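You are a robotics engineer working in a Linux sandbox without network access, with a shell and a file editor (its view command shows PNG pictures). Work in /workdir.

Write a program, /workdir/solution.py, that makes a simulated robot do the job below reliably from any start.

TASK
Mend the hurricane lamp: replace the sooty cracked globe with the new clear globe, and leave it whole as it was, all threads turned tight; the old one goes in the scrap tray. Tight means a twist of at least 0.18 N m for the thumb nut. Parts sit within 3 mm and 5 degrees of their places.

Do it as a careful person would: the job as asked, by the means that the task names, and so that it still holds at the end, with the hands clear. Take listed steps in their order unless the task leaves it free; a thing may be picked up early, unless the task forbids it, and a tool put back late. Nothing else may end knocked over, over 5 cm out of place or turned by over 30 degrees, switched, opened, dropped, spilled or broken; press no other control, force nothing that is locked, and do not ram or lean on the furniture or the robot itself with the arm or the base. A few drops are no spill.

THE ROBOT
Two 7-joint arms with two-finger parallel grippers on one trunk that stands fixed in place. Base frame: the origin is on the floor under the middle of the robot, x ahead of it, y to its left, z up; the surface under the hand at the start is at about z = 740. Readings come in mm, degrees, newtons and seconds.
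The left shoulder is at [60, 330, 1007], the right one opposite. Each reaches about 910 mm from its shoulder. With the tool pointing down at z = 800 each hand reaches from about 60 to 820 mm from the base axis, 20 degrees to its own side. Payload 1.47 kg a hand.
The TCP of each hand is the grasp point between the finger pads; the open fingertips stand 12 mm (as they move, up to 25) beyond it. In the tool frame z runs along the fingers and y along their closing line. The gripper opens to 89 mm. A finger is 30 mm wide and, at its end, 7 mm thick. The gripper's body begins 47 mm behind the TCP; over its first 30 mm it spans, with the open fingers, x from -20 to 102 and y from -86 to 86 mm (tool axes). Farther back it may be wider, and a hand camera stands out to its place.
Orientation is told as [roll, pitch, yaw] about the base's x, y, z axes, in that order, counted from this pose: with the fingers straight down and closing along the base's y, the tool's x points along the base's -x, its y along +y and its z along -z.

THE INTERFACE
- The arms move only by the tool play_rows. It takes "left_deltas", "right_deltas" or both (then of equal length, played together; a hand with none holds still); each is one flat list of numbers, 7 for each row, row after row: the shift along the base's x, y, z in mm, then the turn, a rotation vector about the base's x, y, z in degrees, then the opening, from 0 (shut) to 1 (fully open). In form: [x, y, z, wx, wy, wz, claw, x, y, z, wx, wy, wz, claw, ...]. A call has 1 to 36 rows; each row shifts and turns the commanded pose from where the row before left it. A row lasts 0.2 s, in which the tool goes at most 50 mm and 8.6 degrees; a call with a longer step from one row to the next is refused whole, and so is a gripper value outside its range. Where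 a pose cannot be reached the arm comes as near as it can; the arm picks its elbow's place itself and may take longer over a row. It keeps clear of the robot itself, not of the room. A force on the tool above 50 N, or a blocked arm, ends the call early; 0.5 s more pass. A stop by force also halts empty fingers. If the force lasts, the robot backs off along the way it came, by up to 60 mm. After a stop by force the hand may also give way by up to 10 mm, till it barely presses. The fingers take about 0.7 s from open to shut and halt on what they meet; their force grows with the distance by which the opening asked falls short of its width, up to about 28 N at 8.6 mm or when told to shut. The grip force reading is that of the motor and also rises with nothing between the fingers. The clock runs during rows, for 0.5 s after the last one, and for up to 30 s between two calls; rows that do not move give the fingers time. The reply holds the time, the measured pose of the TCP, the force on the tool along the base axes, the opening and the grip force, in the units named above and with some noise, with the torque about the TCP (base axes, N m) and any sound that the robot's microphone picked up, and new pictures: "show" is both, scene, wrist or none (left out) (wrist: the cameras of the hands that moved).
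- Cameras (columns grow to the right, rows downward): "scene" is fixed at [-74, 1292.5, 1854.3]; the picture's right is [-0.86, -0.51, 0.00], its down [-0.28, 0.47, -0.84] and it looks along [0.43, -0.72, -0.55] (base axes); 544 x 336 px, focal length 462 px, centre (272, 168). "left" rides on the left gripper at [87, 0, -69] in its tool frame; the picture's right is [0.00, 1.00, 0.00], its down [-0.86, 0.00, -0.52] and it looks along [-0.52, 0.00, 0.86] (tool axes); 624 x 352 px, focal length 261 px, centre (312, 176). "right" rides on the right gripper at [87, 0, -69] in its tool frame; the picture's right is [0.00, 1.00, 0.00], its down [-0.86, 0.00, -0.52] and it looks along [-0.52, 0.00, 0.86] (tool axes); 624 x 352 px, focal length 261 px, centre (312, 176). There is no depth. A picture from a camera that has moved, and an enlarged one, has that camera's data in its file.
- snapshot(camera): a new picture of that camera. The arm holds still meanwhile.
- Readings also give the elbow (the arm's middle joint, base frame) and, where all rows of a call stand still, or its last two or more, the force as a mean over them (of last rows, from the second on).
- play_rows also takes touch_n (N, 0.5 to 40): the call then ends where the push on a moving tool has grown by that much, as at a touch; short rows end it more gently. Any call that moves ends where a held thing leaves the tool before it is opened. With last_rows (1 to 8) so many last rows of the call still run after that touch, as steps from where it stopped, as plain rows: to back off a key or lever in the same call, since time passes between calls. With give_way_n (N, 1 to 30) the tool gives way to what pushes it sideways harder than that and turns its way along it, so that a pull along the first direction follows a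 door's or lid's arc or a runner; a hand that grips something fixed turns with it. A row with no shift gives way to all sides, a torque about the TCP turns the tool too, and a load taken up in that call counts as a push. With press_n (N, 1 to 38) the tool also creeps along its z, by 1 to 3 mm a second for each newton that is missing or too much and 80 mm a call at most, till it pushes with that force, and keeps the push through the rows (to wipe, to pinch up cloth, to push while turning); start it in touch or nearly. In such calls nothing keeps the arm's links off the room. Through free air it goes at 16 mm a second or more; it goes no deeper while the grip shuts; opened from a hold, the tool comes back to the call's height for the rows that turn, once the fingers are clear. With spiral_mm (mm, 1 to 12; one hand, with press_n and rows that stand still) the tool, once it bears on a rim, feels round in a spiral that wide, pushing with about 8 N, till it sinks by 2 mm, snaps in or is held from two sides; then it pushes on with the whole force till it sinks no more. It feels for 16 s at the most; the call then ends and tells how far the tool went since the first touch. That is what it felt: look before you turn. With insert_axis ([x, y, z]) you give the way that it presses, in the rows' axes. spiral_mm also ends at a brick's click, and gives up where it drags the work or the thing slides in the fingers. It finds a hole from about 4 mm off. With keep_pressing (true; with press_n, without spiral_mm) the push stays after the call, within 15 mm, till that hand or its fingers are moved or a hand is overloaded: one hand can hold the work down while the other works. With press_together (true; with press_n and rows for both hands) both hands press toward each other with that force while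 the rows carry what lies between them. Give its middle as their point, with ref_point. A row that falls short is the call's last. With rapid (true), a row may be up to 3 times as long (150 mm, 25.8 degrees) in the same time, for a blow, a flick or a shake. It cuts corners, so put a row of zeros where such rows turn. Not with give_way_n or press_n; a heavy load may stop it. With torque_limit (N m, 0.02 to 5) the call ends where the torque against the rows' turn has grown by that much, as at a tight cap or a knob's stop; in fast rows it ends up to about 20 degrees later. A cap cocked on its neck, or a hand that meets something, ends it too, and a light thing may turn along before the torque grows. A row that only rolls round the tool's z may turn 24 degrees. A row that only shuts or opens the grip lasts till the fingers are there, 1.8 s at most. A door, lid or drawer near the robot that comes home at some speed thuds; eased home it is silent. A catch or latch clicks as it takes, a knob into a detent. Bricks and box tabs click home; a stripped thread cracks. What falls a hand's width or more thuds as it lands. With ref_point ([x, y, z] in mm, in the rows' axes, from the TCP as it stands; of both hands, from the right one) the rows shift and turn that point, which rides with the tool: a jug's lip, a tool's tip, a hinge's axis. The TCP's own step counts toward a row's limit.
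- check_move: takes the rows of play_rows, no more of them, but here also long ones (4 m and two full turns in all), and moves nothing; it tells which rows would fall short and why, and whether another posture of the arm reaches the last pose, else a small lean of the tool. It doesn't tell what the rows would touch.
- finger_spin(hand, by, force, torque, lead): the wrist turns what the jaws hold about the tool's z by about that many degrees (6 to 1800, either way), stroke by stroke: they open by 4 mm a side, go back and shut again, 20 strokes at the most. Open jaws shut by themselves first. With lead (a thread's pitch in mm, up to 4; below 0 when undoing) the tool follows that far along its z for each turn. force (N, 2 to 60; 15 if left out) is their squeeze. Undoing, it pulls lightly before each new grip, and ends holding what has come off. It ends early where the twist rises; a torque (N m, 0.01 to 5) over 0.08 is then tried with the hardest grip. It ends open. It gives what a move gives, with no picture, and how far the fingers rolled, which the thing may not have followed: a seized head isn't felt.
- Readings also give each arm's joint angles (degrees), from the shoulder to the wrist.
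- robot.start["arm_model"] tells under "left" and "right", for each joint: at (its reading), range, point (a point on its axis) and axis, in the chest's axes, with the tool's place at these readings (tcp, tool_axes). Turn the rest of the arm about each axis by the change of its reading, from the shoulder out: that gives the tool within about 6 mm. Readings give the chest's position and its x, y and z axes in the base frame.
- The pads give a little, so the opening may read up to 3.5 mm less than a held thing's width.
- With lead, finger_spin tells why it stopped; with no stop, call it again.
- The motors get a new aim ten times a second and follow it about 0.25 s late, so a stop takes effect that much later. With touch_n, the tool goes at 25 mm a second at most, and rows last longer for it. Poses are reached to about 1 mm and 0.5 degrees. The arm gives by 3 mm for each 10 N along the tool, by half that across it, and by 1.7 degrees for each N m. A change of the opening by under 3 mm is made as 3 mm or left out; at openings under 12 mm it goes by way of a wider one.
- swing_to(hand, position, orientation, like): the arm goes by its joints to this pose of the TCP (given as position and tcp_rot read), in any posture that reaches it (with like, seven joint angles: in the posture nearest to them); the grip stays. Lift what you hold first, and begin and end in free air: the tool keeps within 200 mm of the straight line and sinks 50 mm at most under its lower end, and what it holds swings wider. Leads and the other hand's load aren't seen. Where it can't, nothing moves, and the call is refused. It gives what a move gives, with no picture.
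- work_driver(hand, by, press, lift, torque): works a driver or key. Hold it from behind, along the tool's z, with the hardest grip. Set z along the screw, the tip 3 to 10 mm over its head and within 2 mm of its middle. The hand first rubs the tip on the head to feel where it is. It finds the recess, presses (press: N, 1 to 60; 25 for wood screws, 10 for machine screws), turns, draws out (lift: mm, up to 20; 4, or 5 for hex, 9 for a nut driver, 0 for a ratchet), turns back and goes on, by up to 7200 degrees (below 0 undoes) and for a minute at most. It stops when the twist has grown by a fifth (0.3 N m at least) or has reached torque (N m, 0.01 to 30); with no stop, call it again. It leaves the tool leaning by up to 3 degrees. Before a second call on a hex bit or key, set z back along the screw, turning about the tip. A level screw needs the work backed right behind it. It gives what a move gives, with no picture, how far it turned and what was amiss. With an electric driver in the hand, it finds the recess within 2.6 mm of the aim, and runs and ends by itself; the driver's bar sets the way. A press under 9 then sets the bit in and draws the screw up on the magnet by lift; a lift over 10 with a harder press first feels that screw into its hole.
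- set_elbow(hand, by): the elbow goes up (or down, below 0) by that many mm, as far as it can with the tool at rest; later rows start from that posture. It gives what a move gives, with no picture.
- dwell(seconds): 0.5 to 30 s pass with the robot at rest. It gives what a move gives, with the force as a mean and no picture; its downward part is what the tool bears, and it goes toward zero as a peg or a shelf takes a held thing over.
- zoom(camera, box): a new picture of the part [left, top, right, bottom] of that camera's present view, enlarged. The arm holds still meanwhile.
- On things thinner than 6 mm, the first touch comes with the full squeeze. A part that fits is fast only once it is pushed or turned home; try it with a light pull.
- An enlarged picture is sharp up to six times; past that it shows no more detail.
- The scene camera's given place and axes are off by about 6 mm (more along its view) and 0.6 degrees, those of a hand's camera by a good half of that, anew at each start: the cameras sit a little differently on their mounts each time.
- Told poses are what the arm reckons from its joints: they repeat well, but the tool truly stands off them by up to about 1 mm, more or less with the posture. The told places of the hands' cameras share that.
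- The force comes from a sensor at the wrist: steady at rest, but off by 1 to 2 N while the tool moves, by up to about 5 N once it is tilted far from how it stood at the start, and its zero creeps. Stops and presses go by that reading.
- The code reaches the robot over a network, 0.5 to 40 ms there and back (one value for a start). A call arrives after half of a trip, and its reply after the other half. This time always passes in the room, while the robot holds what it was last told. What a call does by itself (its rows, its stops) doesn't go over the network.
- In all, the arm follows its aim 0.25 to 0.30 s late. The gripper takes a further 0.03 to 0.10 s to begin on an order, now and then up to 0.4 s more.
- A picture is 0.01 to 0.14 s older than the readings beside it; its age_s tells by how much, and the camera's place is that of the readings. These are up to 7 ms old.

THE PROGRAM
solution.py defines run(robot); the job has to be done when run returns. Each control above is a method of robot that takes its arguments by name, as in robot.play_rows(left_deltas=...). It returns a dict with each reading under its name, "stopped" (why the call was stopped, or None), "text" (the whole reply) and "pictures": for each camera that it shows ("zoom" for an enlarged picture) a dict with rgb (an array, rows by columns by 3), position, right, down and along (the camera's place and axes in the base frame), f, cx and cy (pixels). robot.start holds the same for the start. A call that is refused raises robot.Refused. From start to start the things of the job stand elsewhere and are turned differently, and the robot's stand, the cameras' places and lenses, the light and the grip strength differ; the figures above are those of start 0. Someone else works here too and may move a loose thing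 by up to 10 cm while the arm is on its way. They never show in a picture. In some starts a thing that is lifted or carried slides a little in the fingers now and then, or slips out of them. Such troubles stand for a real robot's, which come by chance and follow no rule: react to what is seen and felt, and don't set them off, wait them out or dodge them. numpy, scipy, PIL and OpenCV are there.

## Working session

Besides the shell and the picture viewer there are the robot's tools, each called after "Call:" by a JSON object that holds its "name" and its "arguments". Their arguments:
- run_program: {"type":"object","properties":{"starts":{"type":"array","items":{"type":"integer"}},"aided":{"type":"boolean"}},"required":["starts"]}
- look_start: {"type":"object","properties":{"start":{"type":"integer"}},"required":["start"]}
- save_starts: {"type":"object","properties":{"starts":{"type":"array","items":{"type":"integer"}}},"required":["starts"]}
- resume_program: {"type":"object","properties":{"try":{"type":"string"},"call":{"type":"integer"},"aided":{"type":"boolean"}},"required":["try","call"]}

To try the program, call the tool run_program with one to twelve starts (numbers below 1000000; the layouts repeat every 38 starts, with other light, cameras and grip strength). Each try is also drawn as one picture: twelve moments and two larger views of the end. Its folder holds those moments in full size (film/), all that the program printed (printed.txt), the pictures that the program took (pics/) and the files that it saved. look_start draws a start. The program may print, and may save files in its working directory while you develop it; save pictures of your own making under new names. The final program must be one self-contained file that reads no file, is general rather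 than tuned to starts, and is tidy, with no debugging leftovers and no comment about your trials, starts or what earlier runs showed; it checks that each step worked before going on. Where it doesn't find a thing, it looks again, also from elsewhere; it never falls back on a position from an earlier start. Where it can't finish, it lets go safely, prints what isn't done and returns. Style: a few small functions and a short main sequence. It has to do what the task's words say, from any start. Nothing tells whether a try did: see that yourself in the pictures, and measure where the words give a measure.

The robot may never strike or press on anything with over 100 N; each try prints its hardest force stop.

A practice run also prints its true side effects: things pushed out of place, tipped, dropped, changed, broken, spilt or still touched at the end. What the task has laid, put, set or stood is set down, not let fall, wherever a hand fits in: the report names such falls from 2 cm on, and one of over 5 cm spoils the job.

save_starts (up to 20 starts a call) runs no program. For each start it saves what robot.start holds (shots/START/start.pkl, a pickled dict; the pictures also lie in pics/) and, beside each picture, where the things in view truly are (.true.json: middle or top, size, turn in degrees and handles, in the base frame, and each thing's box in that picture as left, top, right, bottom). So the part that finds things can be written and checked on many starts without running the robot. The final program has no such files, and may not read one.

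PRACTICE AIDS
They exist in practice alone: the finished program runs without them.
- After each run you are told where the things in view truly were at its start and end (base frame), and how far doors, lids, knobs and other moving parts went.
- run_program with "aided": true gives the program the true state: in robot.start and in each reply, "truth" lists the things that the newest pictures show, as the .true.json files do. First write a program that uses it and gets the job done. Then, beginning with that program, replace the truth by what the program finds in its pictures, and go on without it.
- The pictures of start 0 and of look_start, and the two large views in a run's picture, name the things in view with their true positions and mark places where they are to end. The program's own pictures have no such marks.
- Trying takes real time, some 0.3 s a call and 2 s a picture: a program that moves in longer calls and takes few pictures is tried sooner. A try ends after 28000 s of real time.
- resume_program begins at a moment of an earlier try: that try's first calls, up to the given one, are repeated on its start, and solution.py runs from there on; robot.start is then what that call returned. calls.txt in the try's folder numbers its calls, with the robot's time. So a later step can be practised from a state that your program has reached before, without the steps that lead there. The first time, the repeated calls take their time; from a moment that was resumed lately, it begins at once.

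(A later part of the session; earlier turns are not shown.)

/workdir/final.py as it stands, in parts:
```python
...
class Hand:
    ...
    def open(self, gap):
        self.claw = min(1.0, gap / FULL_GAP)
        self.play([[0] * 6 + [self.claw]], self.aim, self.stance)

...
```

Call:
{"name": "run_program", "arguments": {"starts": [2096,2097,2098,2099,2100,2101,2102,2103,2104,2105,2106,2107]}}

```text
start 2096: the program ran to its end; ended at 1289 s after 724 calls; force stops 0; side effects: none; picture: runs/099_start2096/film.png
truly, at the start (base frame, mm): lamp tank middle [639.0, 107.0, 831.0], turned -137.0 degrees; clear globe middle [400.0, -1.0, 795.0], turned -142.0 degrees; lamp crown middle [639.0, 107.0, 934.0], turned -137.0 degrees; thumb nut middle [689.0, 154.0, 918.0], turned -137.0 degrees; thumb nut middle [590.0, 60.0, 918.0], turned -137.0 degrees; sooty cracked globe middle [639.0, 107.0, 851.0], turned -137.0 degrees; scrap tray top [711.0, -94.0, 744.0], turned -77.0 degrees
truly, at the end (base frame, mm): lamp tank middle [638.0, 102.0, 831.0], turned -142.0 degrees; clear globe middle [636.0, 101.0, 851.0], turned -106.0 degrees; lamp crown middle [637.0, 102.0, 934.0], turned -142.0 degrees; thumb nut middle [692.0, 143.0, 918.0], turned -19.0 degrees; thumb nut middle [584.0, 60.0, 918.0], turned -21.0 degrees; sooty cracked globe middle [712.0, -96.0, 799.0], turned 172.0 degrees; perch ring middle [615.0, 470.0, 746.0], turned -90.0 degrees
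fit crown: the crown hangs badly in the fingers
fit crown: the crown hangs badly in the fingers
fit crown: the crown hangs badly in the fingers
fit crown: the crown hangs badly in the fingers
The lamp is mended.

start 2097: the program ran to its end; ended at 1182 s after 660 calls; force stops 0; side effects: none; picture: runs/099_start2097/film.png
truly, at the start (base frame, mm): lamp tank middle [398.0, 123.0, 831.0], turned -94.0 degrees; clear globe middle [397.0, -43.0, 795.0], turned 18.0 degrees; lamp crown middle [398.0, 123.0, 934.0], turned -94.0 degrees; thumb nut middle [402.0, 191.0, 918.0], turned -94.0 degrees; thumb nut middle [393.0, 55.0, 918.0], turned -94.0 degrees; sooty cracked globe middle [398.0, 123.0, 851.0], turned -94.0 degrees; scrap tray top [646.0, -149.0, 744.0], turned -89.0 degrees; perch ring middle [565.0, 470.0, 746.0], turned -90.0 degrees
truly, at the end (base frame, mm): lamp tank middle [406.0, 117.0, 831.0], turned -97.0 degrees; clear globe middle [406.0, 116.0, 851.0], turned 15.0 degrees; lamp crown middle [406.0, 117.0, 934.0], turned -97.0 degrees; thumb nut middle [414.0, 185.0, 918.0], turned 13.0 degrees; thumb nut middle [398.0, 50.0, 918.0], turned 49.0 degrees; sooty cracked globe middle [647.0, -152.0, 799.0], turned 54.0 degrees; perch ring middle [565.0, 470.0, 746.0], turned -90.0 degrees
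scrap old globe: the old globe slipped out of the fingers
fit crown: the crown hangs badly in the fingers
The lamp is mended.

start 2098: the program ran to its end; ended at 989 s after 592 calls; force stops 0; side effects: none; picture: runs/099_start2098/film.png
truly, at the start (base frame, mm): lamp tank middle [497.0, 8.0, 831.0], turned -107.0 degrees; clear globe middle [728.0, 89.0, 795.0], turned -143.0 degrees; lamp crown middle [497.0, 8.0, 934.0], turned -107.0 degrees; thumb nut middle [518.0, 73.0, 918.0], turned -107.0 degrees; thumb nut middle [477.0, -57.0, 918.0], turned -107.0 degrees; sooty cracked globe middle [497.0, 8.0, 851.0], turned -107.0 degrees; scrap tray top [760.0, -145.0, 744.0], turned -76.0 degrees
truly, at the end (base frame, mm): lamp tank middle [496.0, 9.0, 831.0], turned -107.0 degrees; clear globe middle [496.0, 8.0, 851.0], turned 178.0 degrees; lamp crown middle [496.0, 9.0, 934.0], turned -107.0 degrees; thumb nut middle [516.0, 74.0, 918.0], turned 28.0 degrees; thumb nut middle [477.0, -57.0, 918.0], turned 103.0 degrees; sooty cracked globe middle [765.0, -148.0, 799.0], turned -128.0 degrees
fit new globe: the new globe is not where it was
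The lamp is mended.

start 2099: the program ran to its end; ended at 1384 s after 754 calls; force stops 0; side effects: none; picture: runs/099_start2099/film.png
truly, at the start (base frame, mm): lamp tank middle [670.0, 351.0, 831.0], turned -178.0 degrees; clear globe middle [465.0, 152.0, 795.0], turned 36.0 degrees; lamp crown middle [670.0, 351.0, 934.0], turned -178.0 degrees; thumb nut middle [738.0, 354.0, 918.0], turned -178.0 degrees; thumb nut middle [602.0, 349.0, 918.0], turned -178.0 degrees; sooty cracked globe middle [670.0, 351.0, 851.0], turned -178.0 degrees; scrap tray top [726.0, 187.0, 744.0], turned 88.0 degrees
truly, at the end (base frame, mm): lamp tank middle [670.0, 339.0, 831.0], turned 170.0 degrees; clear globe middle [672.0, 339.0, 851.0], turned 50.0 degrees; lamp crown middle [670.0, 339.0, 934.0], turned 170.0 degrees; thumb nut middle [737.0, 327.0, 918.0], turned -130.0 degrees; thumb nut middle [603.0, 351.0, 918.0], turned -48.0 degrees; sooty cracked globe middle [725.0, 188.0, 799.0], turned 168.0 degrees
remove nut: the thumb nut slipped out of the fingers
gather nuts: something is in the way of the left hand
start nut: there is no free way
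The lamp is mended.

start 2100: the program ran to its end; ended at 977 s after 616 calls; force stops 0; side effects: none; picture: runs/099_start2100/film.png
truly, at the start (base frame, mm): lamp tank middle [671.0, 213.0, 831.0], turned -107.0 degrees; clear globe middle [569.0, 36.0, 795.0], turned 75.0 degrees; lamp crown middle [671.0, 213.0, 934.0], turned -107.0 degrees; thumb nut middle [691.0, 279.0, 918.0], turned -107.0 degrees; thumb nut middle [652.0, 148.0, 918.0], turned -107.0 degrees; sooty cracked globe middle [671.0, 213.0, 851.0], turned -107.0 degrees; scrap tray top [785.0, 2.0, 744.0], turned -81.0 degrees
truly, at the end (base frame, mm): lamp tank middle [672.0, 216.0, 831.0], turned -107.0 degrees; clear globe middle [672.0, 217.0, 851.0], turned 133.0 degrees; lamp crown middle [672.0, 216.0, 934.0], turned -107.0 degrees; thumb nut middle [691.0, 281.0, 918.0], turned 42.0 degrees; thumb nut middle [652.0, 151.0, 918.0], turned 31.0 degrees; sooty cracked globe middle [786.0, 0.0, 799.0], turned 175.0 degrees
remove nut: the thumb nut slipped out of the fingers
The lamp is mended.

start 2101: the program ran to its end; ended at 955 s after 587 calls; force stops 0; side effects: none; picture: runs/099_start2101/film.png
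truly, at the start (base frame, mm): lamp tank middle [644.0, 119.0, 831.0], turned -114.0 degrees; clear globe middle [637.0, -75.0, 795.0], turned 126.0 degrees; lamp crown middle [644.0, 119.0, 934.0], turned -114.0 degrees; thumb nut middle [672.0, 181.0, 918.0], turned -114.0 degrees; thumb nut middle [616.0, 57.0, 918.0], turned -114.0 degrees; sooty cracked globe middle [644.0, 119.0, 851.0], turned -114.0 degrees; scrap tray top [788.0, -123.0, 744.0], turned -87.0 degrees
truly, at the end (base frame, mm): lamp tank middle [641.0, 123.0, 831.0], turned -119.0 degrees; clear globe middle [640.0, 124.0, 851.0], turned -176.0 degrees; lamp crown middle [641.0, 124.0, 934.0], turned -119.0 degrees; thumb nut middle [674.0, 183.0, 918.0], turned 27.0 degrees; thumb nut middle [607.0, 64.0, 918.0], turned 18.0 degrees; sooty cracked globe middle [787.0, -124.0, 799.0], turned -134.0 degrees
The lamp is mended.

start 2102: the program ran to its end; ended at 980 s after 637 calls; force stops 0; side effects: none; picture: runs/099_start2102/film.png
truly, at the start (base frame, mm): lamp tank middle [583.0, 227.0, 831.0], turned -63.0 degrees; clear globe middle [445.0, 11.0, 795.0], turned 164.0 degrees; lamp crown middle [583.0, 227.0, 934.0], turned -63.0 degrees; thumb nut middle [552.0, 287.0, 918.0], turned -63.0 degrees; thumb nut middle [613.0, 166.0, 918.0], turned -63.0 degrees; sooty cracked globe middle [583.0, 227.0, 851.0], turned -63.0 degrees; scrap tray top [658.0, -18.0, 744.0], turned 66.0 degrees
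truly, at the end (base frame, mm): lamp tank middle [581.0, 229.0, 831.0], turned -63.0 degrees; clear globe middle [582.0, 228.0, 851.0], turned 179.0 degrees; lamp crown middle [581.0, 229.0, 934.0], turned -63.0 degrees; thumb nut middle [551.0, 290.0, 918.0], turned 82.0 degrees; thumb nut middle [612.0, 168.0, 918.0], turned 79.0 degrees; sooty cracked globe middle [661.0, -20.0, 799.0], turned -69.0 degrees; scrap tray top [658.0, -18.0, 744.0], turned 66.0 degrees; perch ring middle [615.0, 570.0, 746.0], turned -90.0 degrees
tighten nut: a thumb nut does not come tight
The lamp is mended.

start 2103: the program ran to its end; ended at 978 s after 609 calls; force stops 0; side effects: none; picture: runs/099_start2103/film.png
truly, at the start (base frame, mm): lamp tank middle [573.0, 140.0, 831.0], turned -88.0 degrees; clear globe middle [514.0, -69.0, 795.0], turned -61.0 degrees; lamp crown middle [573.0, 140.0, 934.0], turned -88.0 degrees; thumb nut middle [571.0, 208.0, 918.0], turned -88.0 degrees; thumb nut middle [575.0, 72.0, 918.0], turned -88.0 degrees; sooty cracked globe middle [573.0, 140.0, 851.0], turned -88.0 degrees; scrap tray top [678.0, -47.0, 744.0], turned -99.0 degrees
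truly, at the end (base frame, mm): lamp tank middle [570.0, 135.0, 831.0], turned -83.0 degrees; clear globe middle [568.0, 136.0, 851.0], turned -61.0 degrees; lamp crown middle [569.0, 135.0, 934.0], turned -83.0 degrees; thumb nut middle [561.0, 203.0, 918.0], turned 29.0 degrees; thumb nut middle [578.0, 68.0, 918.0], turned 66.0 degrees; sooty cracked globe middle [680.0, -47.0, 799.0], turned -63.0 degrees; perch ring middle [615.0, 520.0, 746.0], turned -90.0 degrees
start nut: the thumb nut is not where it was
The lamp is mended.

start 2104: the program ran to its end; ended at 966 s after 588 calls; force stops 0; side effects: none; picture: runs/099_start2104/film.png
truly, at the start (base frame, mm): lamp tank middle [554.0, 176.0, 831.0], turned -6.0 degrees; clear globe middle [551.0, 26.0, 795.0], turned -34.0 degrees; lamp crown middle [554.0, 176.0, 934.0], turned -6.0 degrees; thumb nut middle [486.0, 183.0, 918.0], turned -6.0 degrees; thumb nut middle [621.0, 169.0, 918.0], turned -6.0 degrees; sooty cracked globe middle [554.0, 176.0, 851.0], turned -6.0 degrees; scrap tray top [716.0, -25.0, 744.0], turned -66.0 degrees; perch ring middle [615.0, 570.0, 746.0], turned -90.0 degrees; scrap tray middle [716.0, -25.0, 752.0], turned -66.0 degrees
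truly, at the end (base frame, mm): lamp tank middle [552.0, 175.0, 831.0], turned -10.0 degrees; clear globe middle [552.0, 177.0, 851.0], turned -26.0 degrees; lamp crown middle [552.0, 176.0, 934.0], turned -10.0 degrees; thumb nut middle [485.0, 188.0, 918.0], turned 119.0 degrees; thumb nut middle [619.0, 163.0, 918.0], turned 121.0 degrees; sooty cracked globe middle [716.0, -28.0, 799.0], turned -19.0 degrees; perch ring middle [615.0, 570.0, 746.0], turned -90.0 degrees
fit crown: the crown slipped out of the fingers
The lamp is mended.

start 2105: the program ran to its end; ended at 893 s after 552 calls; force stops 0; side effects: none; picture: runs/099_start2105/film.png
truly, at the start (base frame, mm): lamp tank middle [599.0, 216.0, 831.0], turned -29.0 degrees; clear globe middle [579.0, -23.0, 795.0], turned -86.0 degrees; lamp crown middle [599.0, 216.0, 934.0], turned -29.0 degrees; thumb nut middle [540.0, 249.0, 918.0], turned -29.0 degrees; thumb nut middle [658.0, 182.0, 918.0], turned -29.0 degrees; sooty cracked globe middle [599.0, 216.0, 851.0], turned -29.0 degrees; scrap tray top [742.0, 4.0, 744.0], turned 15.0 degrees
truly, at the end (base frame, mm): lamp tank middle [596.0, 215.0, 831.0], turned -30.0 degrees; clear globe middle [596.0, 215.0, 851.0], turned -66.0 degrees; lamp crown middle [596.0, 215.0, 934.0], turned -30.0 degrees; thumb nut middle [537.0, 249.0, 918.0], turned 133.0 degrees; thumb nut middle [655.0, 181.0, 918.0], turned 124.0 degrees; sooty cracked globe middle [742.0, 3.0, 799.0], turned -42.0 degrees; scrap tray top [742.0, 4.0, 744.0], turned 15.0 degrees
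The lamp is mended.

start 2106: the program ran to its end; ended at 901 s after 553 calls; force stops 0; side effects: none; picture: runs/099_start2106/film.png
truly, at the start (base frame, mm): lamp tank middle [553.0, 186.0, 831.0], turned -63.0 degrees; clear globe middle [763.0, 126.0, 795.0], turned -142.0 degrees; lamp crown middle [553.0, 186.0, 934.0], turned -63.0 degrees; thumb nut middle [522.0, 246.0, 918.0], turned -63.0 degrees; thumb nut middle [584.0, 125.0, 918.0], turned -63.0 degrees; sooty cracked globe middle [553.0, 186.0, 851.0], turned -63.0 degrees; scrap tray top [727.0, -50.0, 744.0], turned -67.0 degrees
truly, at the end (base frame, mm): lamp tank middle [548.0, 184.0, 831.0], turned -60.0 degrees; clear globe middle [549.0, 184.0, 851.0], turned -153.0 degrees; lamp crown middle [548.0, 184.0, 934.0], turned -60.0 degrees; thumb nut middle [514.0, 243.0, 918.0], turned 81.0 degrees; thumb nut middle [582.0, 125.0, 918.0], turned 77.0 degrees; sooty cracked globe middle [727.0, -53.0, 799.0], turned -62.0 degrees; scrap tray top [727.0, -50.0, 744.0], turned -67.0 degrees
The lamp is mended.

start 2107: the program ran to its end; ended at 898 s after 565 calls; force stops 0; side effects: none; picture: runs/099_start2107/film.png
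truly, at the start (base frame, mm): lamp tank middle [704.0, 209.0, 831.0], turned -132.0 degrees; clear globe middle [492.0, 81.0, 795.0], turned -61.0 degrees; lamp crown middle [704.0, 209.0, 934.0], turned -132.0 degrees; thumb nut middle [749.0, 259.0, 918.0], turned -132.0 degrees; thumb nut middle [658.0, 158.0, 918.0], turned -132.0 degrees; sooty cracked globe middle [704.0, 209.0, 851.0], turned -132.0 degrees; scrap tray top [415.0, -109.0, 744.0], turned 80.0 degrees; scrap tray middle [415.0, -109.0, 752.0], turned 80.0 degrees
truly, at the end (base frame, mm): lamp tank middle [705.0, 207.0, 831.0], turned -134.0 degrees; clear globe middle [704.0, 206.0, 851.0], turned -27.0 degrees; lamp crown middle [705.0, 206.0, 934.0], turned -134.0 degrees; thumb nut middle [752.0, 256.0, 918.0], turned 91.0 degrees; thumb nut middle [658.0, 158.0, 918.0], turned -14.0 degrees; sooty cracked globe middle [418.0, -111.0, 799.0], turned 171.0 degrees; scrap tray top [415.0, -109.0, 744.0], turned 80.0 degrees; perch ring middle [615.0, 520.0, 746.0], turned -90.0 degrees
The lamp is mended.
```

View /workdir/runs/099_start2099/film.png

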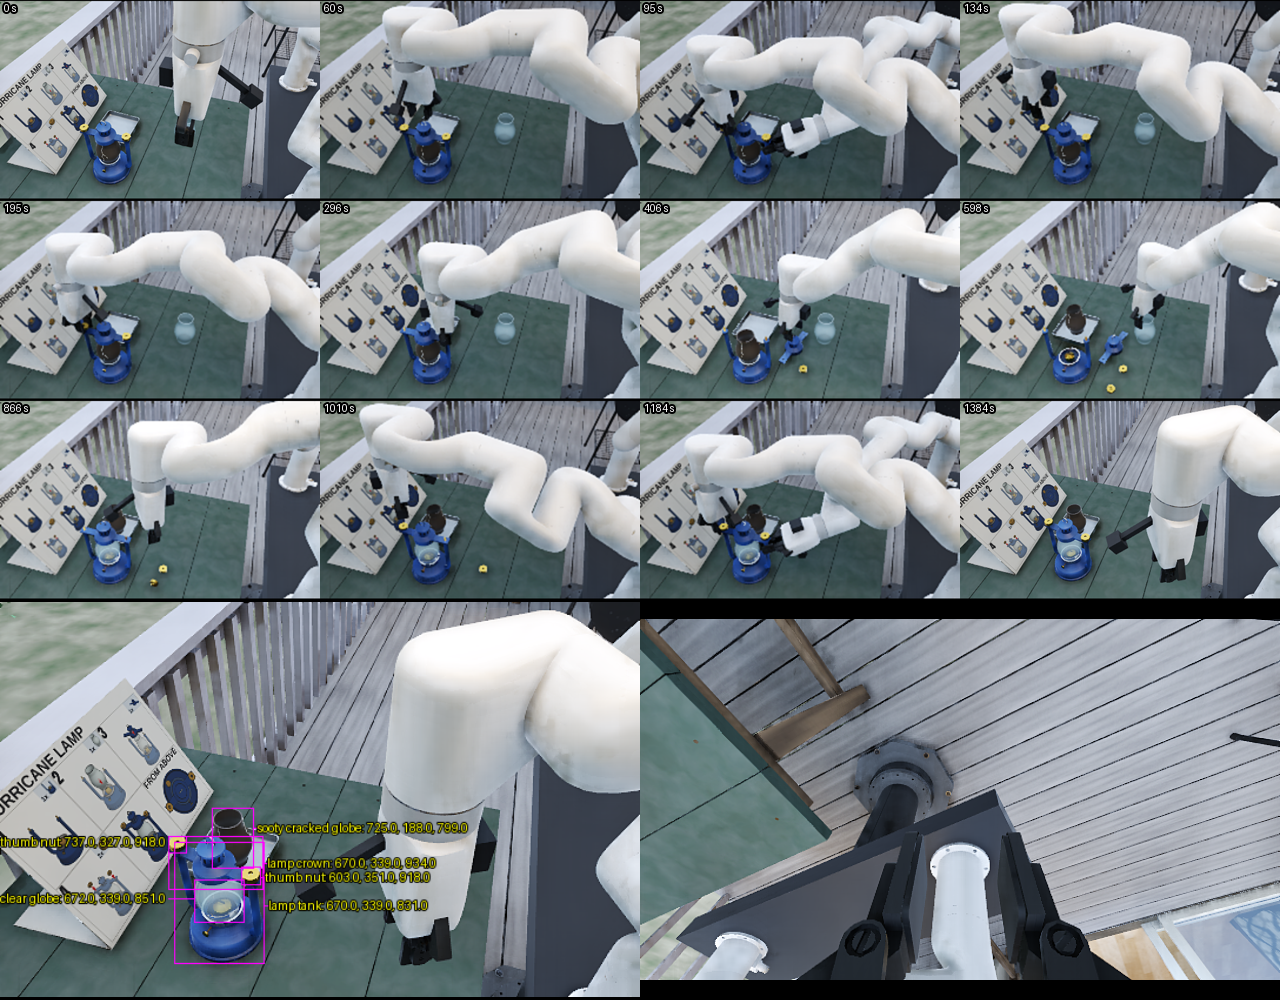

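View /workdir/runs/099_start2097/film.png

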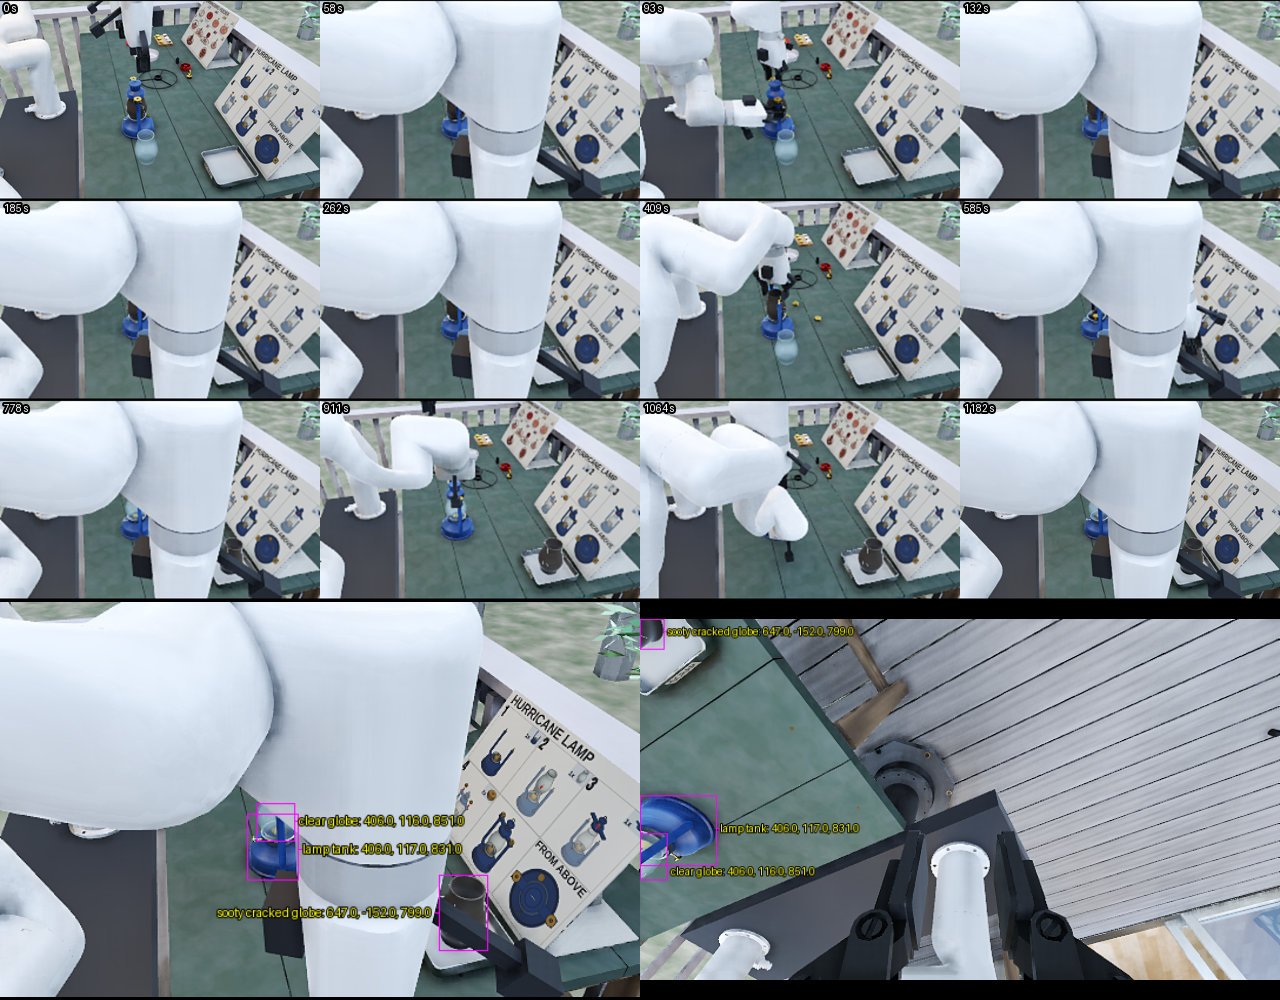

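Call:
{"name": "run_program", "arguments": {"starts": [2108,2109,2110,2111,2112,2113,2114,2115,2116,2117,2118,2119]}}

```text
start 2108: the program ran to its end; ended at 1219 s after 784 calls; force stops 0; side effects: none; picture: runs/100_start2108/film.png
truly, at the start (base frame, mm): lamp tank middle [572.0, 145.0, 831.0], turned -88.0 degrees; clear globe middle [534.0, -19.0, 795.0], turned 135.0 degrees; lamp crown middle [572.0, 145.0, 934.0], turned -88.0 degrees; thumb nut middle [571.0, 213.0, 918.0], turned -88.0 degrees; thumb nut middle [574.0, 77.0, 918.0], turned -88.0 degrees; sooty cracked globe middle [572.0, 145.0, 851.0], turned -88.0 degrees; scrap tray top [767.0, -90.0, 744.0], turned 169.0 degrees
truly, at the end (base frame, mm): lamp tank middle [570.0, 153.0, 831.0], turned -86.0 degrees; clear globe middle [570.0, 153.0, 851.0], turned 131.0 degrees; lamp crown middle [569.0, 153.0, 934.0], turned -86.0 degrees; thumb nut middle [564.0, 221.0, 918.0], turned 37.0 degrees; thumb nut middle [575.0, 86.0, 918.0], turned 65.0 degrees
remove nut: the robot refused: it found no way there; nothing moved
tighten nut: a thumb nut does not come tight
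tighten nut: a thumb nut does not come tight
The lamp is mended.

start 2109: the program ran to its end; ended at 1074 s after 670 calls; force stops 0; side effects: none; picture: runs/100_start2109/film.png
truly, at the start (base frame, mm): lamp tank middle [602.0, 21.0, 831.0], turned -125.0 degrees; clear globe middle [491.0, -184.0, 795.0], turned 86.0 degrees; lamp crown middle [602.0, 21.0, 934.0], turned -125.0 degrees; thumb nut middle [641.0, 77.0, 918.0], turned -125.0 degrees; thumb nut middle [563.0, -35.0, 918.0], turned -125.0 degrees; sooty cracked globe middle [602.0, 21.0, 851.0], turned -125.0 degrees; scrap tray top [676.0, -224.0, 744.0], turned -93.0 degrees
truly, at the end (base frame, mm): lamp tank middle [601.0, 21.0, 831.0], turned -119.0 degrees; clear globe middle [602.0, 20.0, 851.0], turned 63.0 degrees; lamp crown middle [601.0, 21.0, 934.0], turned -119.0 degrees; thumb nut middle [634.0, 80.0, 918.0], turned -19.0 degrees; thumb nut middle [568.0, -39.0, 918.0], turned -75.0 degrees; sooty cracked globe middle [678.0, -227.0, 799.0], turned -140.0 degrees
remove nut: the thumb nut slipped out of the fingers
fit new globe: the new globe is not where it was
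The lamp is mended.

start 2110: the program ran to its end; ended at 972 s after 608 calls; force stops 0; side effects: none; picture: runs/100_start2110/film.png
truly, at the start (base frame, mm): lamp tank middle [627.0, 142.0, 831.0], turned -49.0 degrees; clear globe middle [505.0, -29.0, 795.0], turned -117.0 degrees; lamp crown middle [627.0, 142.0, 934.0], turned -49.0 degrees; thumb nut middle [582.0, 193.0, 918.0], turned -49.0 degrees; thumb nut middle [672.0, 91.0, 918.0], turned -49.0 degrees; sooty cracked globe middle [627.0, 142.0, 851.0], turned -49.0 degrees; scrap tray top [692.0, -123.0, 744.0], turned -87.0 degrees
truly, at the end (base frame, mm): lamp tank middle [607.0, 117.0, 831.0], turned -26.0 degrees; clear globe middle [607.0, 116.0, 851.0], turned -100.0 degrees; lamp crown middle [607.0, 117.0, 934.0], turned -26.0 degrees; thumb nut middle [546.0, 147.0, 918.0], turned 117.0 degrees; thumb nut middle [668.0, 88.0, 918.0], turned 161.0 degrees; sooty cracked globe middle [695.0, -124.0, 799.0], turned -39.0 degrees; scrap tray top [692.0, -123.0, 744.0], turned -87.0 degrees; perch ring middle [615.0, 520.0, 746.0], turned -90.0 degrees
remove nut: the thumb nut is not where it was
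The lamp is mended.

start 2111: the program ran to its end; ended at 942 s after 605 calls; force stops 0; side effects: none; picture: runs/100_start2111/film.png
truly, at the start (base frame, mm): lamp tank middle [576.0, 185.0, 831.0], turned -88.0 degrees; clear globe middle [450.0, 2.0, 795.0], turned -80.0 degrees; lamp crown middle [576.0, 185.0, 934.0], turned -88.0 degrees; thumb nut middle [574.0, 252.0, 918.0], turned -88.0 degrees; thumb nut middle [578.0, 117.0, 918.0], turned -88.0 degrees; sooty cracked globe middle [576.0, 185.0, 851.0], turned -88.0 degrees; scrap tray top [670.0, 8.0, 744.0], turned -80.0 degrees
truly, at the end (base frame, mm): lamp tank middle [578.0, 187.0, 831.0], turned -85.0 degrees; clear globe middle [578.0, 187.0, 851.0], turned -86.0 degrees; lamp crown middle [578.0, 188.0, 934.0], turned -85.0 degrees; thumb nut middle [572.0, 255.0, 918.0], turned 42.0 degrees; thumb nut middle [583.0, 120.0, 918.0], turned 68.0 degrees; sooty cracked globe middle [670.0, 7.0, 799.0], turned -68.0 degrees; perch ring middle [565.0, 520.0, 746.0], turned -90.0 degrees
The lamp is mended.

start 2112: the program ran to its end; ended at 1046 s after 654 calls; force stops 0; side effects: none; picture: runs/100_start2112/film.png
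truly, at the start (base frame, mm): lamp tank middle [595.0, 72.0, 831.0], turned -93.0 degrees; clear globe middle [597.0, -113.0, 795.0], turned 11.0 degrees; lamp crown middle [595.0, 72.0, 934.0], turned -93.0 degrees; thumb nut middle [598.0, 140.0, 918.0], turned -93.0 degrees; thumb nut middle [592.0, 4.0, 918.0], turned -93.0 degrees; sooty cracked globe middle [595.0, 72.0, 851.0], turned -93.0 degrees; scrap tray top [776.0, -92.0, 744.0], turned -60.0 degrees
truly, at the end (base frame, mm): lamp tank middle [595.0, 79.0, 831.0], turned -93.0 degrees; clear globe middle [595.0, 80.0, 851.0], turned 2.0 degrees; lamp crown middle [595.0, 79.0, 934.0], turned -93.0 degrees; thumb nut middle [598.0, 147.0, 918.0], turned 27.0 degrees; thumb nut middle [592.0, 11.0, 918.0], turned 61.0 degrees; sooty cracked globe middle [776.0, -90.0, 799.0], turned -128.0 degrees
fit crown: the crown hangs badly in the fingers
The lamp is mended.

start 2113: the program ran to its end; ended at 901 s after 554 calls; force stops 0; side effects: none; picture: runs/100_start2113/film.png
truly, at the start (base frame, mm): lamp tank middle [658.0, 150.0, 831.0], turned -62.0 degrees; clear globe middle [494.0, -11.0, 795.0], turned 168.0 degrees; lamp crown middle [658.0, 150.0, 934.0], turned -62.0 degrees; thumb nut middle [627.0, 211.0, 918.0], turned -62.0 degrees; thumb nut middle [690.0, 90.0, 918.0], turned -62.0 degrees; sooty cracked globe middle [658.0, 150.0, 851.0], turned -62.0 degrees; scrap tray top [712.0, -109.0, 744.0], turned -89.0 degrees
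truly, at the end (base frame, mm): lamp tank middle [657.0, 151.0, 831.0], turned -60.0 degrees; clear globe middle [658.0, 151.0, 851.0], turned -171.0 degrees; lamp crown middle [658.0, 151.0, 934.0], turned -60.0 degrees; thumb nut middle [623.0, 210.0, 918.0], turned 80.0 degrees; thumb nut middle [692.0, 92.0, 918.0], turned 75.0 degrees; sooty cracked globe middle [713.0, -110.0, 799.0], turned -56.0 degrees; scrap tray top [712.0, -109.0, 744.0], turned -89.0 degrees; perch ring middle [615.0, 520.0, 746.0], turned -90.0 degrees
The lamp is mended.

start 2114: the program ran to its end; ended at 1861 s after 1209 calls; force stops 0; side effects: none; picture: runs/100_start2114/film.png
truly, at the start (base frame, mm): lamp tank middle [629.0, 234.0, 831.0], turned -95.0 degrees; clear globe middle [474.0, -10.0, 795.0], turned 179.0 degrees; lamp crown middle [629.0, 234.0, 934.0], turned -95.0 degrees; thumb nut middle [636.0, 301.0, 918.0], turned -95.0 degrees; thumb nut middle [623.0, 166.0, 918.0], turned -95.0 degrees; sooty cracked globe middle [629.0, 234.0, 851.0], turned -95.0 degrees; scrap tray top [795.0, -49.0, 744.0], turned 67.0 degrees
truly, at the end (base frame, mm): lamp tank middle [631.0, 228.0, 831.0], turned -101.0 degrees; clear globe middle [632.0, 228.0, 851.0], turned 163.0 degrees; lamp crown middle [631.0, 228.0, 934.0], turned -101.0 degrees; thumb nut middle [645.0, 295.0, 918.0], turned -4.0 degrees; thumb nut middle [618.0, 161.0, 918.0], turned 32.0 degrees; sooty cracked globe middle [796.0, -50.0, 799.0], turned -42.0 degrees
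remove nut: the thumb nut slipped out of the fingers
fit crown: the crown does not go down over the stud
fit crown: the crown does not go down over the stud
fit crown: the crown hangs badly in the fingers
fit crown: the crown hangs badly in the fingers
start nut: the thumb nut slipped out of the fingers
tighten nut: a thumb nut does not come tight
tighten nut: a thumb nut does not come tight
tighten nut: a thumb nut does not come tight
The lamp is mended.

start 2115: the program ran to its end; ended at 901 s after 573 calls; force stops 0; side effects: none; picture: runs/100_start2115/film.png
truly, at the start (base frame, mm): lamp tank middle [480.0, 140.0, 831.0], turned -90.0 degrees; clear globe middle [541.0, -38.0, 795.0], turned 52.0 degrees; lamp crown middle [480.0, 140.0, 934.0], turned -90.0 degrees; thumb nut middle [480.0, 208.0, 918.0], turned -90.0 degrees; thumb nut middle [481.0, 72.0, 918.0], turned -90.0 degrees; sooty cracked globe middle [480.0, 140.0, 851.0], turned -90.0 degrees; scrap tray top [690.0, 44.0, 744.0], turned 7.0 degrees
truly, at the end (base frame, mm): lamp tank middle [481.0, 136.0, 831.0], turned -89.0 degrees; clear globe middle [480.0, 136.0, 851.0], turned 36.0 degrees; lamp crown middle [481.0, 136.0, 934.0], turned -89.0 degrees; thumb nut middle [480.0, 204.0, 918.0], turned 28.0 degrees; thumb nut middle [482.0, 68.0, 918.0], turned 71.0 degrees; sooty cracked globe middle [690.0, 45.0, 799.0], turned -69.0 degrees
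The lamp is mended.

start 2116: the program ran to its end; ended at 948 s after 576 calls; force stops 0; side effects: none; picture: runs/100_start2116/film.png
truly, at the start (base frame, mm): lamp tank middle [588.0, 301.0, 831.0], turned -114.0 degrees; clear globe middle [547.0, -67.0, 795.0], turned 11.0 degrees; lamp crown middle [588.0, 301.0, 934.0], turned -114.0 degrees; thumb nut middle [615.0, 363.0, 918.0], turned -114.0 degrees; thumb nut middle [561.0, 238.0, 918.0], turned -114.0 degrees; sooty cracked globe middle [588.0, 301.0, 851.0], turned -114.0 degrees; scrap tray top [749.0, -53.0, 744.0], turned -93.0 degrees
truly, at the end (base frame, mm): lamp tank middle [595.0, 297.0, 831.0], turned -117.0 degrees; clear globe middle [594.0, 297.0, 851.0], turned 72.0 degrees; lamp crown middle [595.0, 297.0, 934.0], turned -117.0 degrees; thumb nut middle [626.0, 357.0, 918.0], turned 2.0 degrees; thumb nut middle [564.0, 236.0, 918.0], turned 36.0 degrees; sooty cracked globe middle [750.0, -54.0, 799.0], turned 169.0 degrees; scrap tray top [749.0, -53.0, 744.0], turned -93.0 degrees
scrap old globe: the old globe slipped out of the fingers
The lamp is mended.

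start 2117: the program ran to its end; ended at 1114 s after 643 calls; force stops 0; side effects: none; picture: runs/100_start2117/film.png
truly, at the start (base frame, mm): lamp tank middle [671.0, 66.0, 831.0], turned -113.0 degrees; clear globe middle [469.0, -129.0, 795.0], turned 170.0 degrees; lamp crown middle [671.0, 66.0, 934.0], turned -113.0 degrees; thumb nut middle [698.0, 129.0, 918.0], turned -113.0 degrees; thumb nut middle [645.0, 3.0, 918.0], turned -113.0 degrees; sooty cracked globe middle [671.0, 66.0, 851.0], turned -113.0 degrees; scrap tray top [699.0, -142.0, 744.0], turned -104.0 degrees
truly, at the end (base frame, mm): lamp tank middle [668.0, 69.0, 831.0], turned -114.0 degrees; clear globe middle [668.0, 69.0, 851.0], turned 149.0 degrees; lamp crown middle [668.0, 69.0, 934.0], turned -114.0 degrees; thumb nut middle [696.0, 131.0, 918.0], turned 25.0 degrees; thumb nut middle [641.0, 7.0, 918.0], turned -26.0 degrees; sooty cracked globe middle [701.0, -138.0, 799.0], turned -64.0 degrees; perch ring middle [565.0, 470.0, 746.0], turned -90.0 degrees
fit new globe: the fingers missed the new globe
fit crown: the crown hangs badly in the fingers
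The lamp is mended.

start 2118: the program ran to its end; ended at 1032 s after 617 calls; force stops 0; side effects: none; picture: runs/100_start2118/film.png
truly, at the start (base frame, mm): lamp tank middle [672.0, 84.0, 831.0], turned -106.0 degrees; clear globe middle [551.0, -98.0, 795.0], turned 152.0 degrees; lamp crown middle [672.0, 84.0, 934.0], turned -106.0 degrees; thumb nut middle [691.0, 149.0, 918.0], turned -106.0 degrees; thumb nut middle [653.0, 19.0, 918.0], turned -106.0 degrees; sooty cracked globe middle [672.0, 84.0, 851.0], turned -106.0 degrees; scrap tray top [754.0, -172.0, 744.0], turned -91.0 degrees
truly, at the end (base frame, mm): lamp tank middle [670.0, 82.0, 831.0], turned -102.0 degrees; clear globe middle [669.0, 82.0, 851.0], turned 130.0 degrees; lamp crown middle [670.0, 82.0, 934.0], turned -102.0 degrees; thumb nut middle [684.0, 148.0, 918.0], turned 75.0 degrees; thumb nut middle [655.0, 15.0, 918.0], turned 20.0 degrees; sooty cracked globe middle [753.0, -170.0, 799.0], turned -132.0 degrees
fit crown: the crown is not where it was
The lamp is mended.

start 2119: the program ran to its end; ended at 983 s after 607 calls; force stops 0; side effects: none; picture: runs/100_start2119/film.png
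truly, at the start (base frame, mm): lamp tank middle [590.0, 159.0, 831.0], turned -114.0 degrees; clear globe middle [350.0, -17.0, 795.0], turned -41.0 degrees; lamp crown middle [590.0, 159.0, 934.0], turned -114.0 degrees; thumb nut middle [618.0, 221.0, 918.0], turned -114.0 degrees; thumb nut middle [562.0, 97.0, 918.0], turned -114.0 degrees; sooty cracked globe middle [590.0, 159.0, 851.0], turned -114.0 degrees; scrap tray top [656.0, -37.0, 744.0], turned -83.0 degrees
truly, at the end (base frame, mm): lamp tank middle [594.0, 150.0, 831.0], turned -118.0 degrees; clear globe middle [593.0, 149.0, 851.0], turned 25.0 degrees; lamp crown middle [594.0, 150.0, 934.0], turned -118.0 degrees; thumb nut middle [626.0, 210.0, 918.0], turned 30.0 degrees; thumb nut middle [561.0, 90.0, 918.0], turned 18.0 degrees; sooty cracked globe middle [658.0, -39.0, 799.0], turned -176.0 degrees; perch ring middle [565.0, 570.0, 746.0], turned -90.0 degrees
fit crown: the crown hangs badly in the fingers
The lamp is mended.
```

```bash
cd /workdir; md5sum solution.py final_v14.py
```

```text
d5c01a1191d907c186458e66e98bfd5f  solution.py
d5c01a1191d907c186458e66e98bfd5f  final_v14.py
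```

```bash
cd /workdir && md5sum solution.py final.py final_v14.py && ls runs/100_start2108 && ls runs/100_start2108/film && ls runs/100_start2108/pics | tail -8 && tail -20 runs/100_start2108/printed.txt
```

```text
d5c01a1191d907c186458e66e98bfd5f  solution.py
d5c01a1191d907c186458e66e98bfd5f  final.py
d5c01a1191d907c186458e66e98bfd5f  final_v14.py
calls.txt
film
film.png
pics
printed.txt
solution.py
00_0s.png
01_37s.png
02_90s.png
03_127s.png
04_191s.png
05_272s.png
06_422s.png
07_591s.png
08_772s.png
09_913s.png
10_1065s.png
11_1219s.png
806_left.json
806_left.png
807_zoom.json
807_zoom.png
837_left.json
837_left.png
838_zoom.json
838_zoom.png
remove nut: the robot refused: it found no way there; nothing moved
tighten nut: a thumb nut does not come tight
tighten nut: a thumb nut does not come tight
The lamp is mended.
```

View /workdir/runs/100_start2108/film.png

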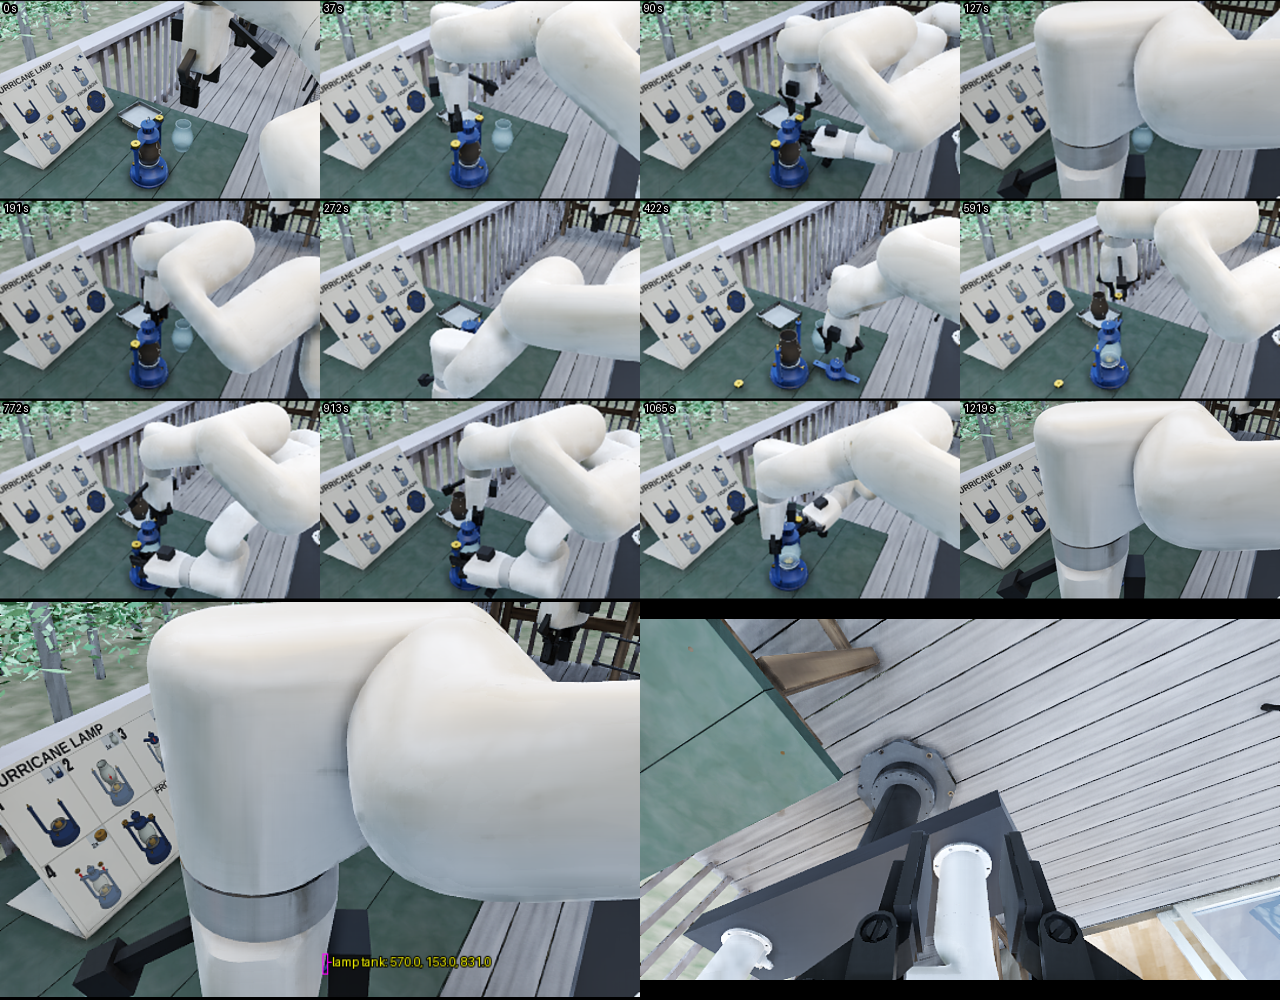

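View /workdir/runs/100_start2108/film/11_1219s.png

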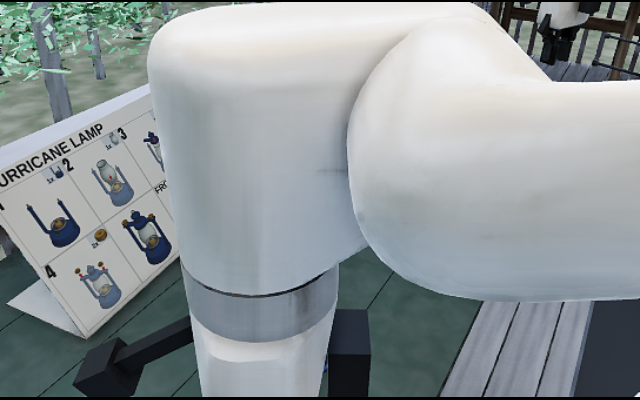

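```bash
cd /workdir && ls runs/100_start2108/pics | grep png | tail -14 && tail -45 runs/100_start2108/calls.txt | cut -c1-150
```

```text
664_left.png
665_zoom.png
678_left.png
679_zoom.png
783_left.png
785_left.png
787_left.png
789_left.png
792_left.png
793_zoom.png
806_left.png
807_zoom.png
837_left.png
838_zoom.png
739 1156.8 s swing_to
740 1157.6 s play_rows
741 1160.0 s swing_to
742 1162.4 s play_rows
743 1166.0 s play_rows
744 1166.9 s play_rows
745 1168.1 s play_rows
746 1169.3 s play_rows
747 1171.9 s play_rows
748 1174.2 s play_rows
749 1174.3 s snapshot
750 1174.3 s zoom
751 1176.3 s play_rows
752 1177.3 s play_rows
753 1178.7 s play_rows
754 1180.6 s play_rows
755 1181.4 s play_rows
756 1182.4 s play_rows
757 1183.7 s play_rows
758 1184.5 s play_rows
759 1185.3 s play_rows
760 1186.1 s play_rows
761 1186.8 s play_rows
762 1187.8 s play_rows
763 1188.8 s play_rows
764 1189.8 s play_rows
765 1190.7 s play_rows
766 1191.7 s play_rows
767 1192.9 s play_rows
768 1193.9 s play_rows
769 1195.0 s play_rows
770 1196.4 s play_rows
771 1199.2 s play_rows
772 1200.1 s swing_to
773 1201.1 s play_rows
774 1202.7 s play_rows
775 1205.7 s play_rows
776 1208.2 s swing_to
777 1209.4 s play_rows
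778 1213.2 s play_rows
779 1213.2 s snapshot
780 1213.3 s zoom
781 1215.5 s play_rows
782 1218.5 s play_rows
783 1219.2 s swing_to
```

View /workdir/runs/100_start2108/pics/837_left.png

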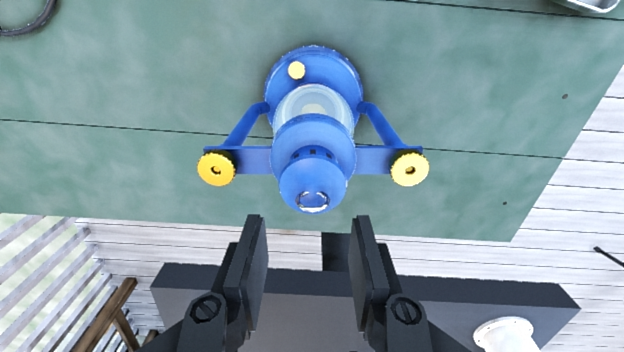

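View /workdir/runs/100_start2108/pics/806_left.png

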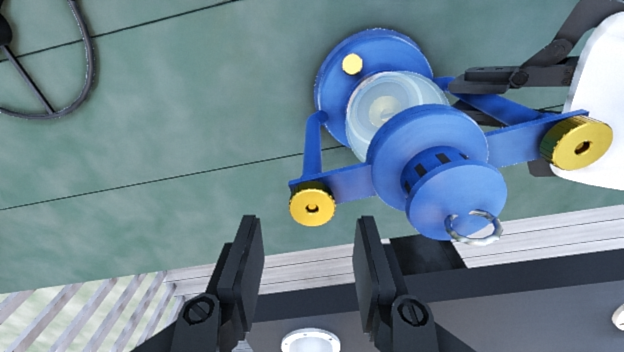

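```bash
cd /workdir && python -c "
from PIL import Image
import glob
fs=['runs/100_start2108/film/09_913s.png','runs/100_start2108/film/10_1065s.png']
ims=[Image.open(f).convert('RGB').crop((180,130,460,400)).resize((560,540)) for f in fs]
ps=[Image.open('runs/100_start2108/pics/%s_left.png'%n).convert('RGB').resize((560,316)) for n in ('783','785','787','789')]
o=Image.new('RGB',(1120,540+632))
for i,m in enumerate(ims): o.paste(m,(560*i,0))
for i,m in enumerate(ps): o.paste(m,(560*(i%2),540+316*(i//2)))
o.save('check_2108.png')
"
```

```text
(no output)
```

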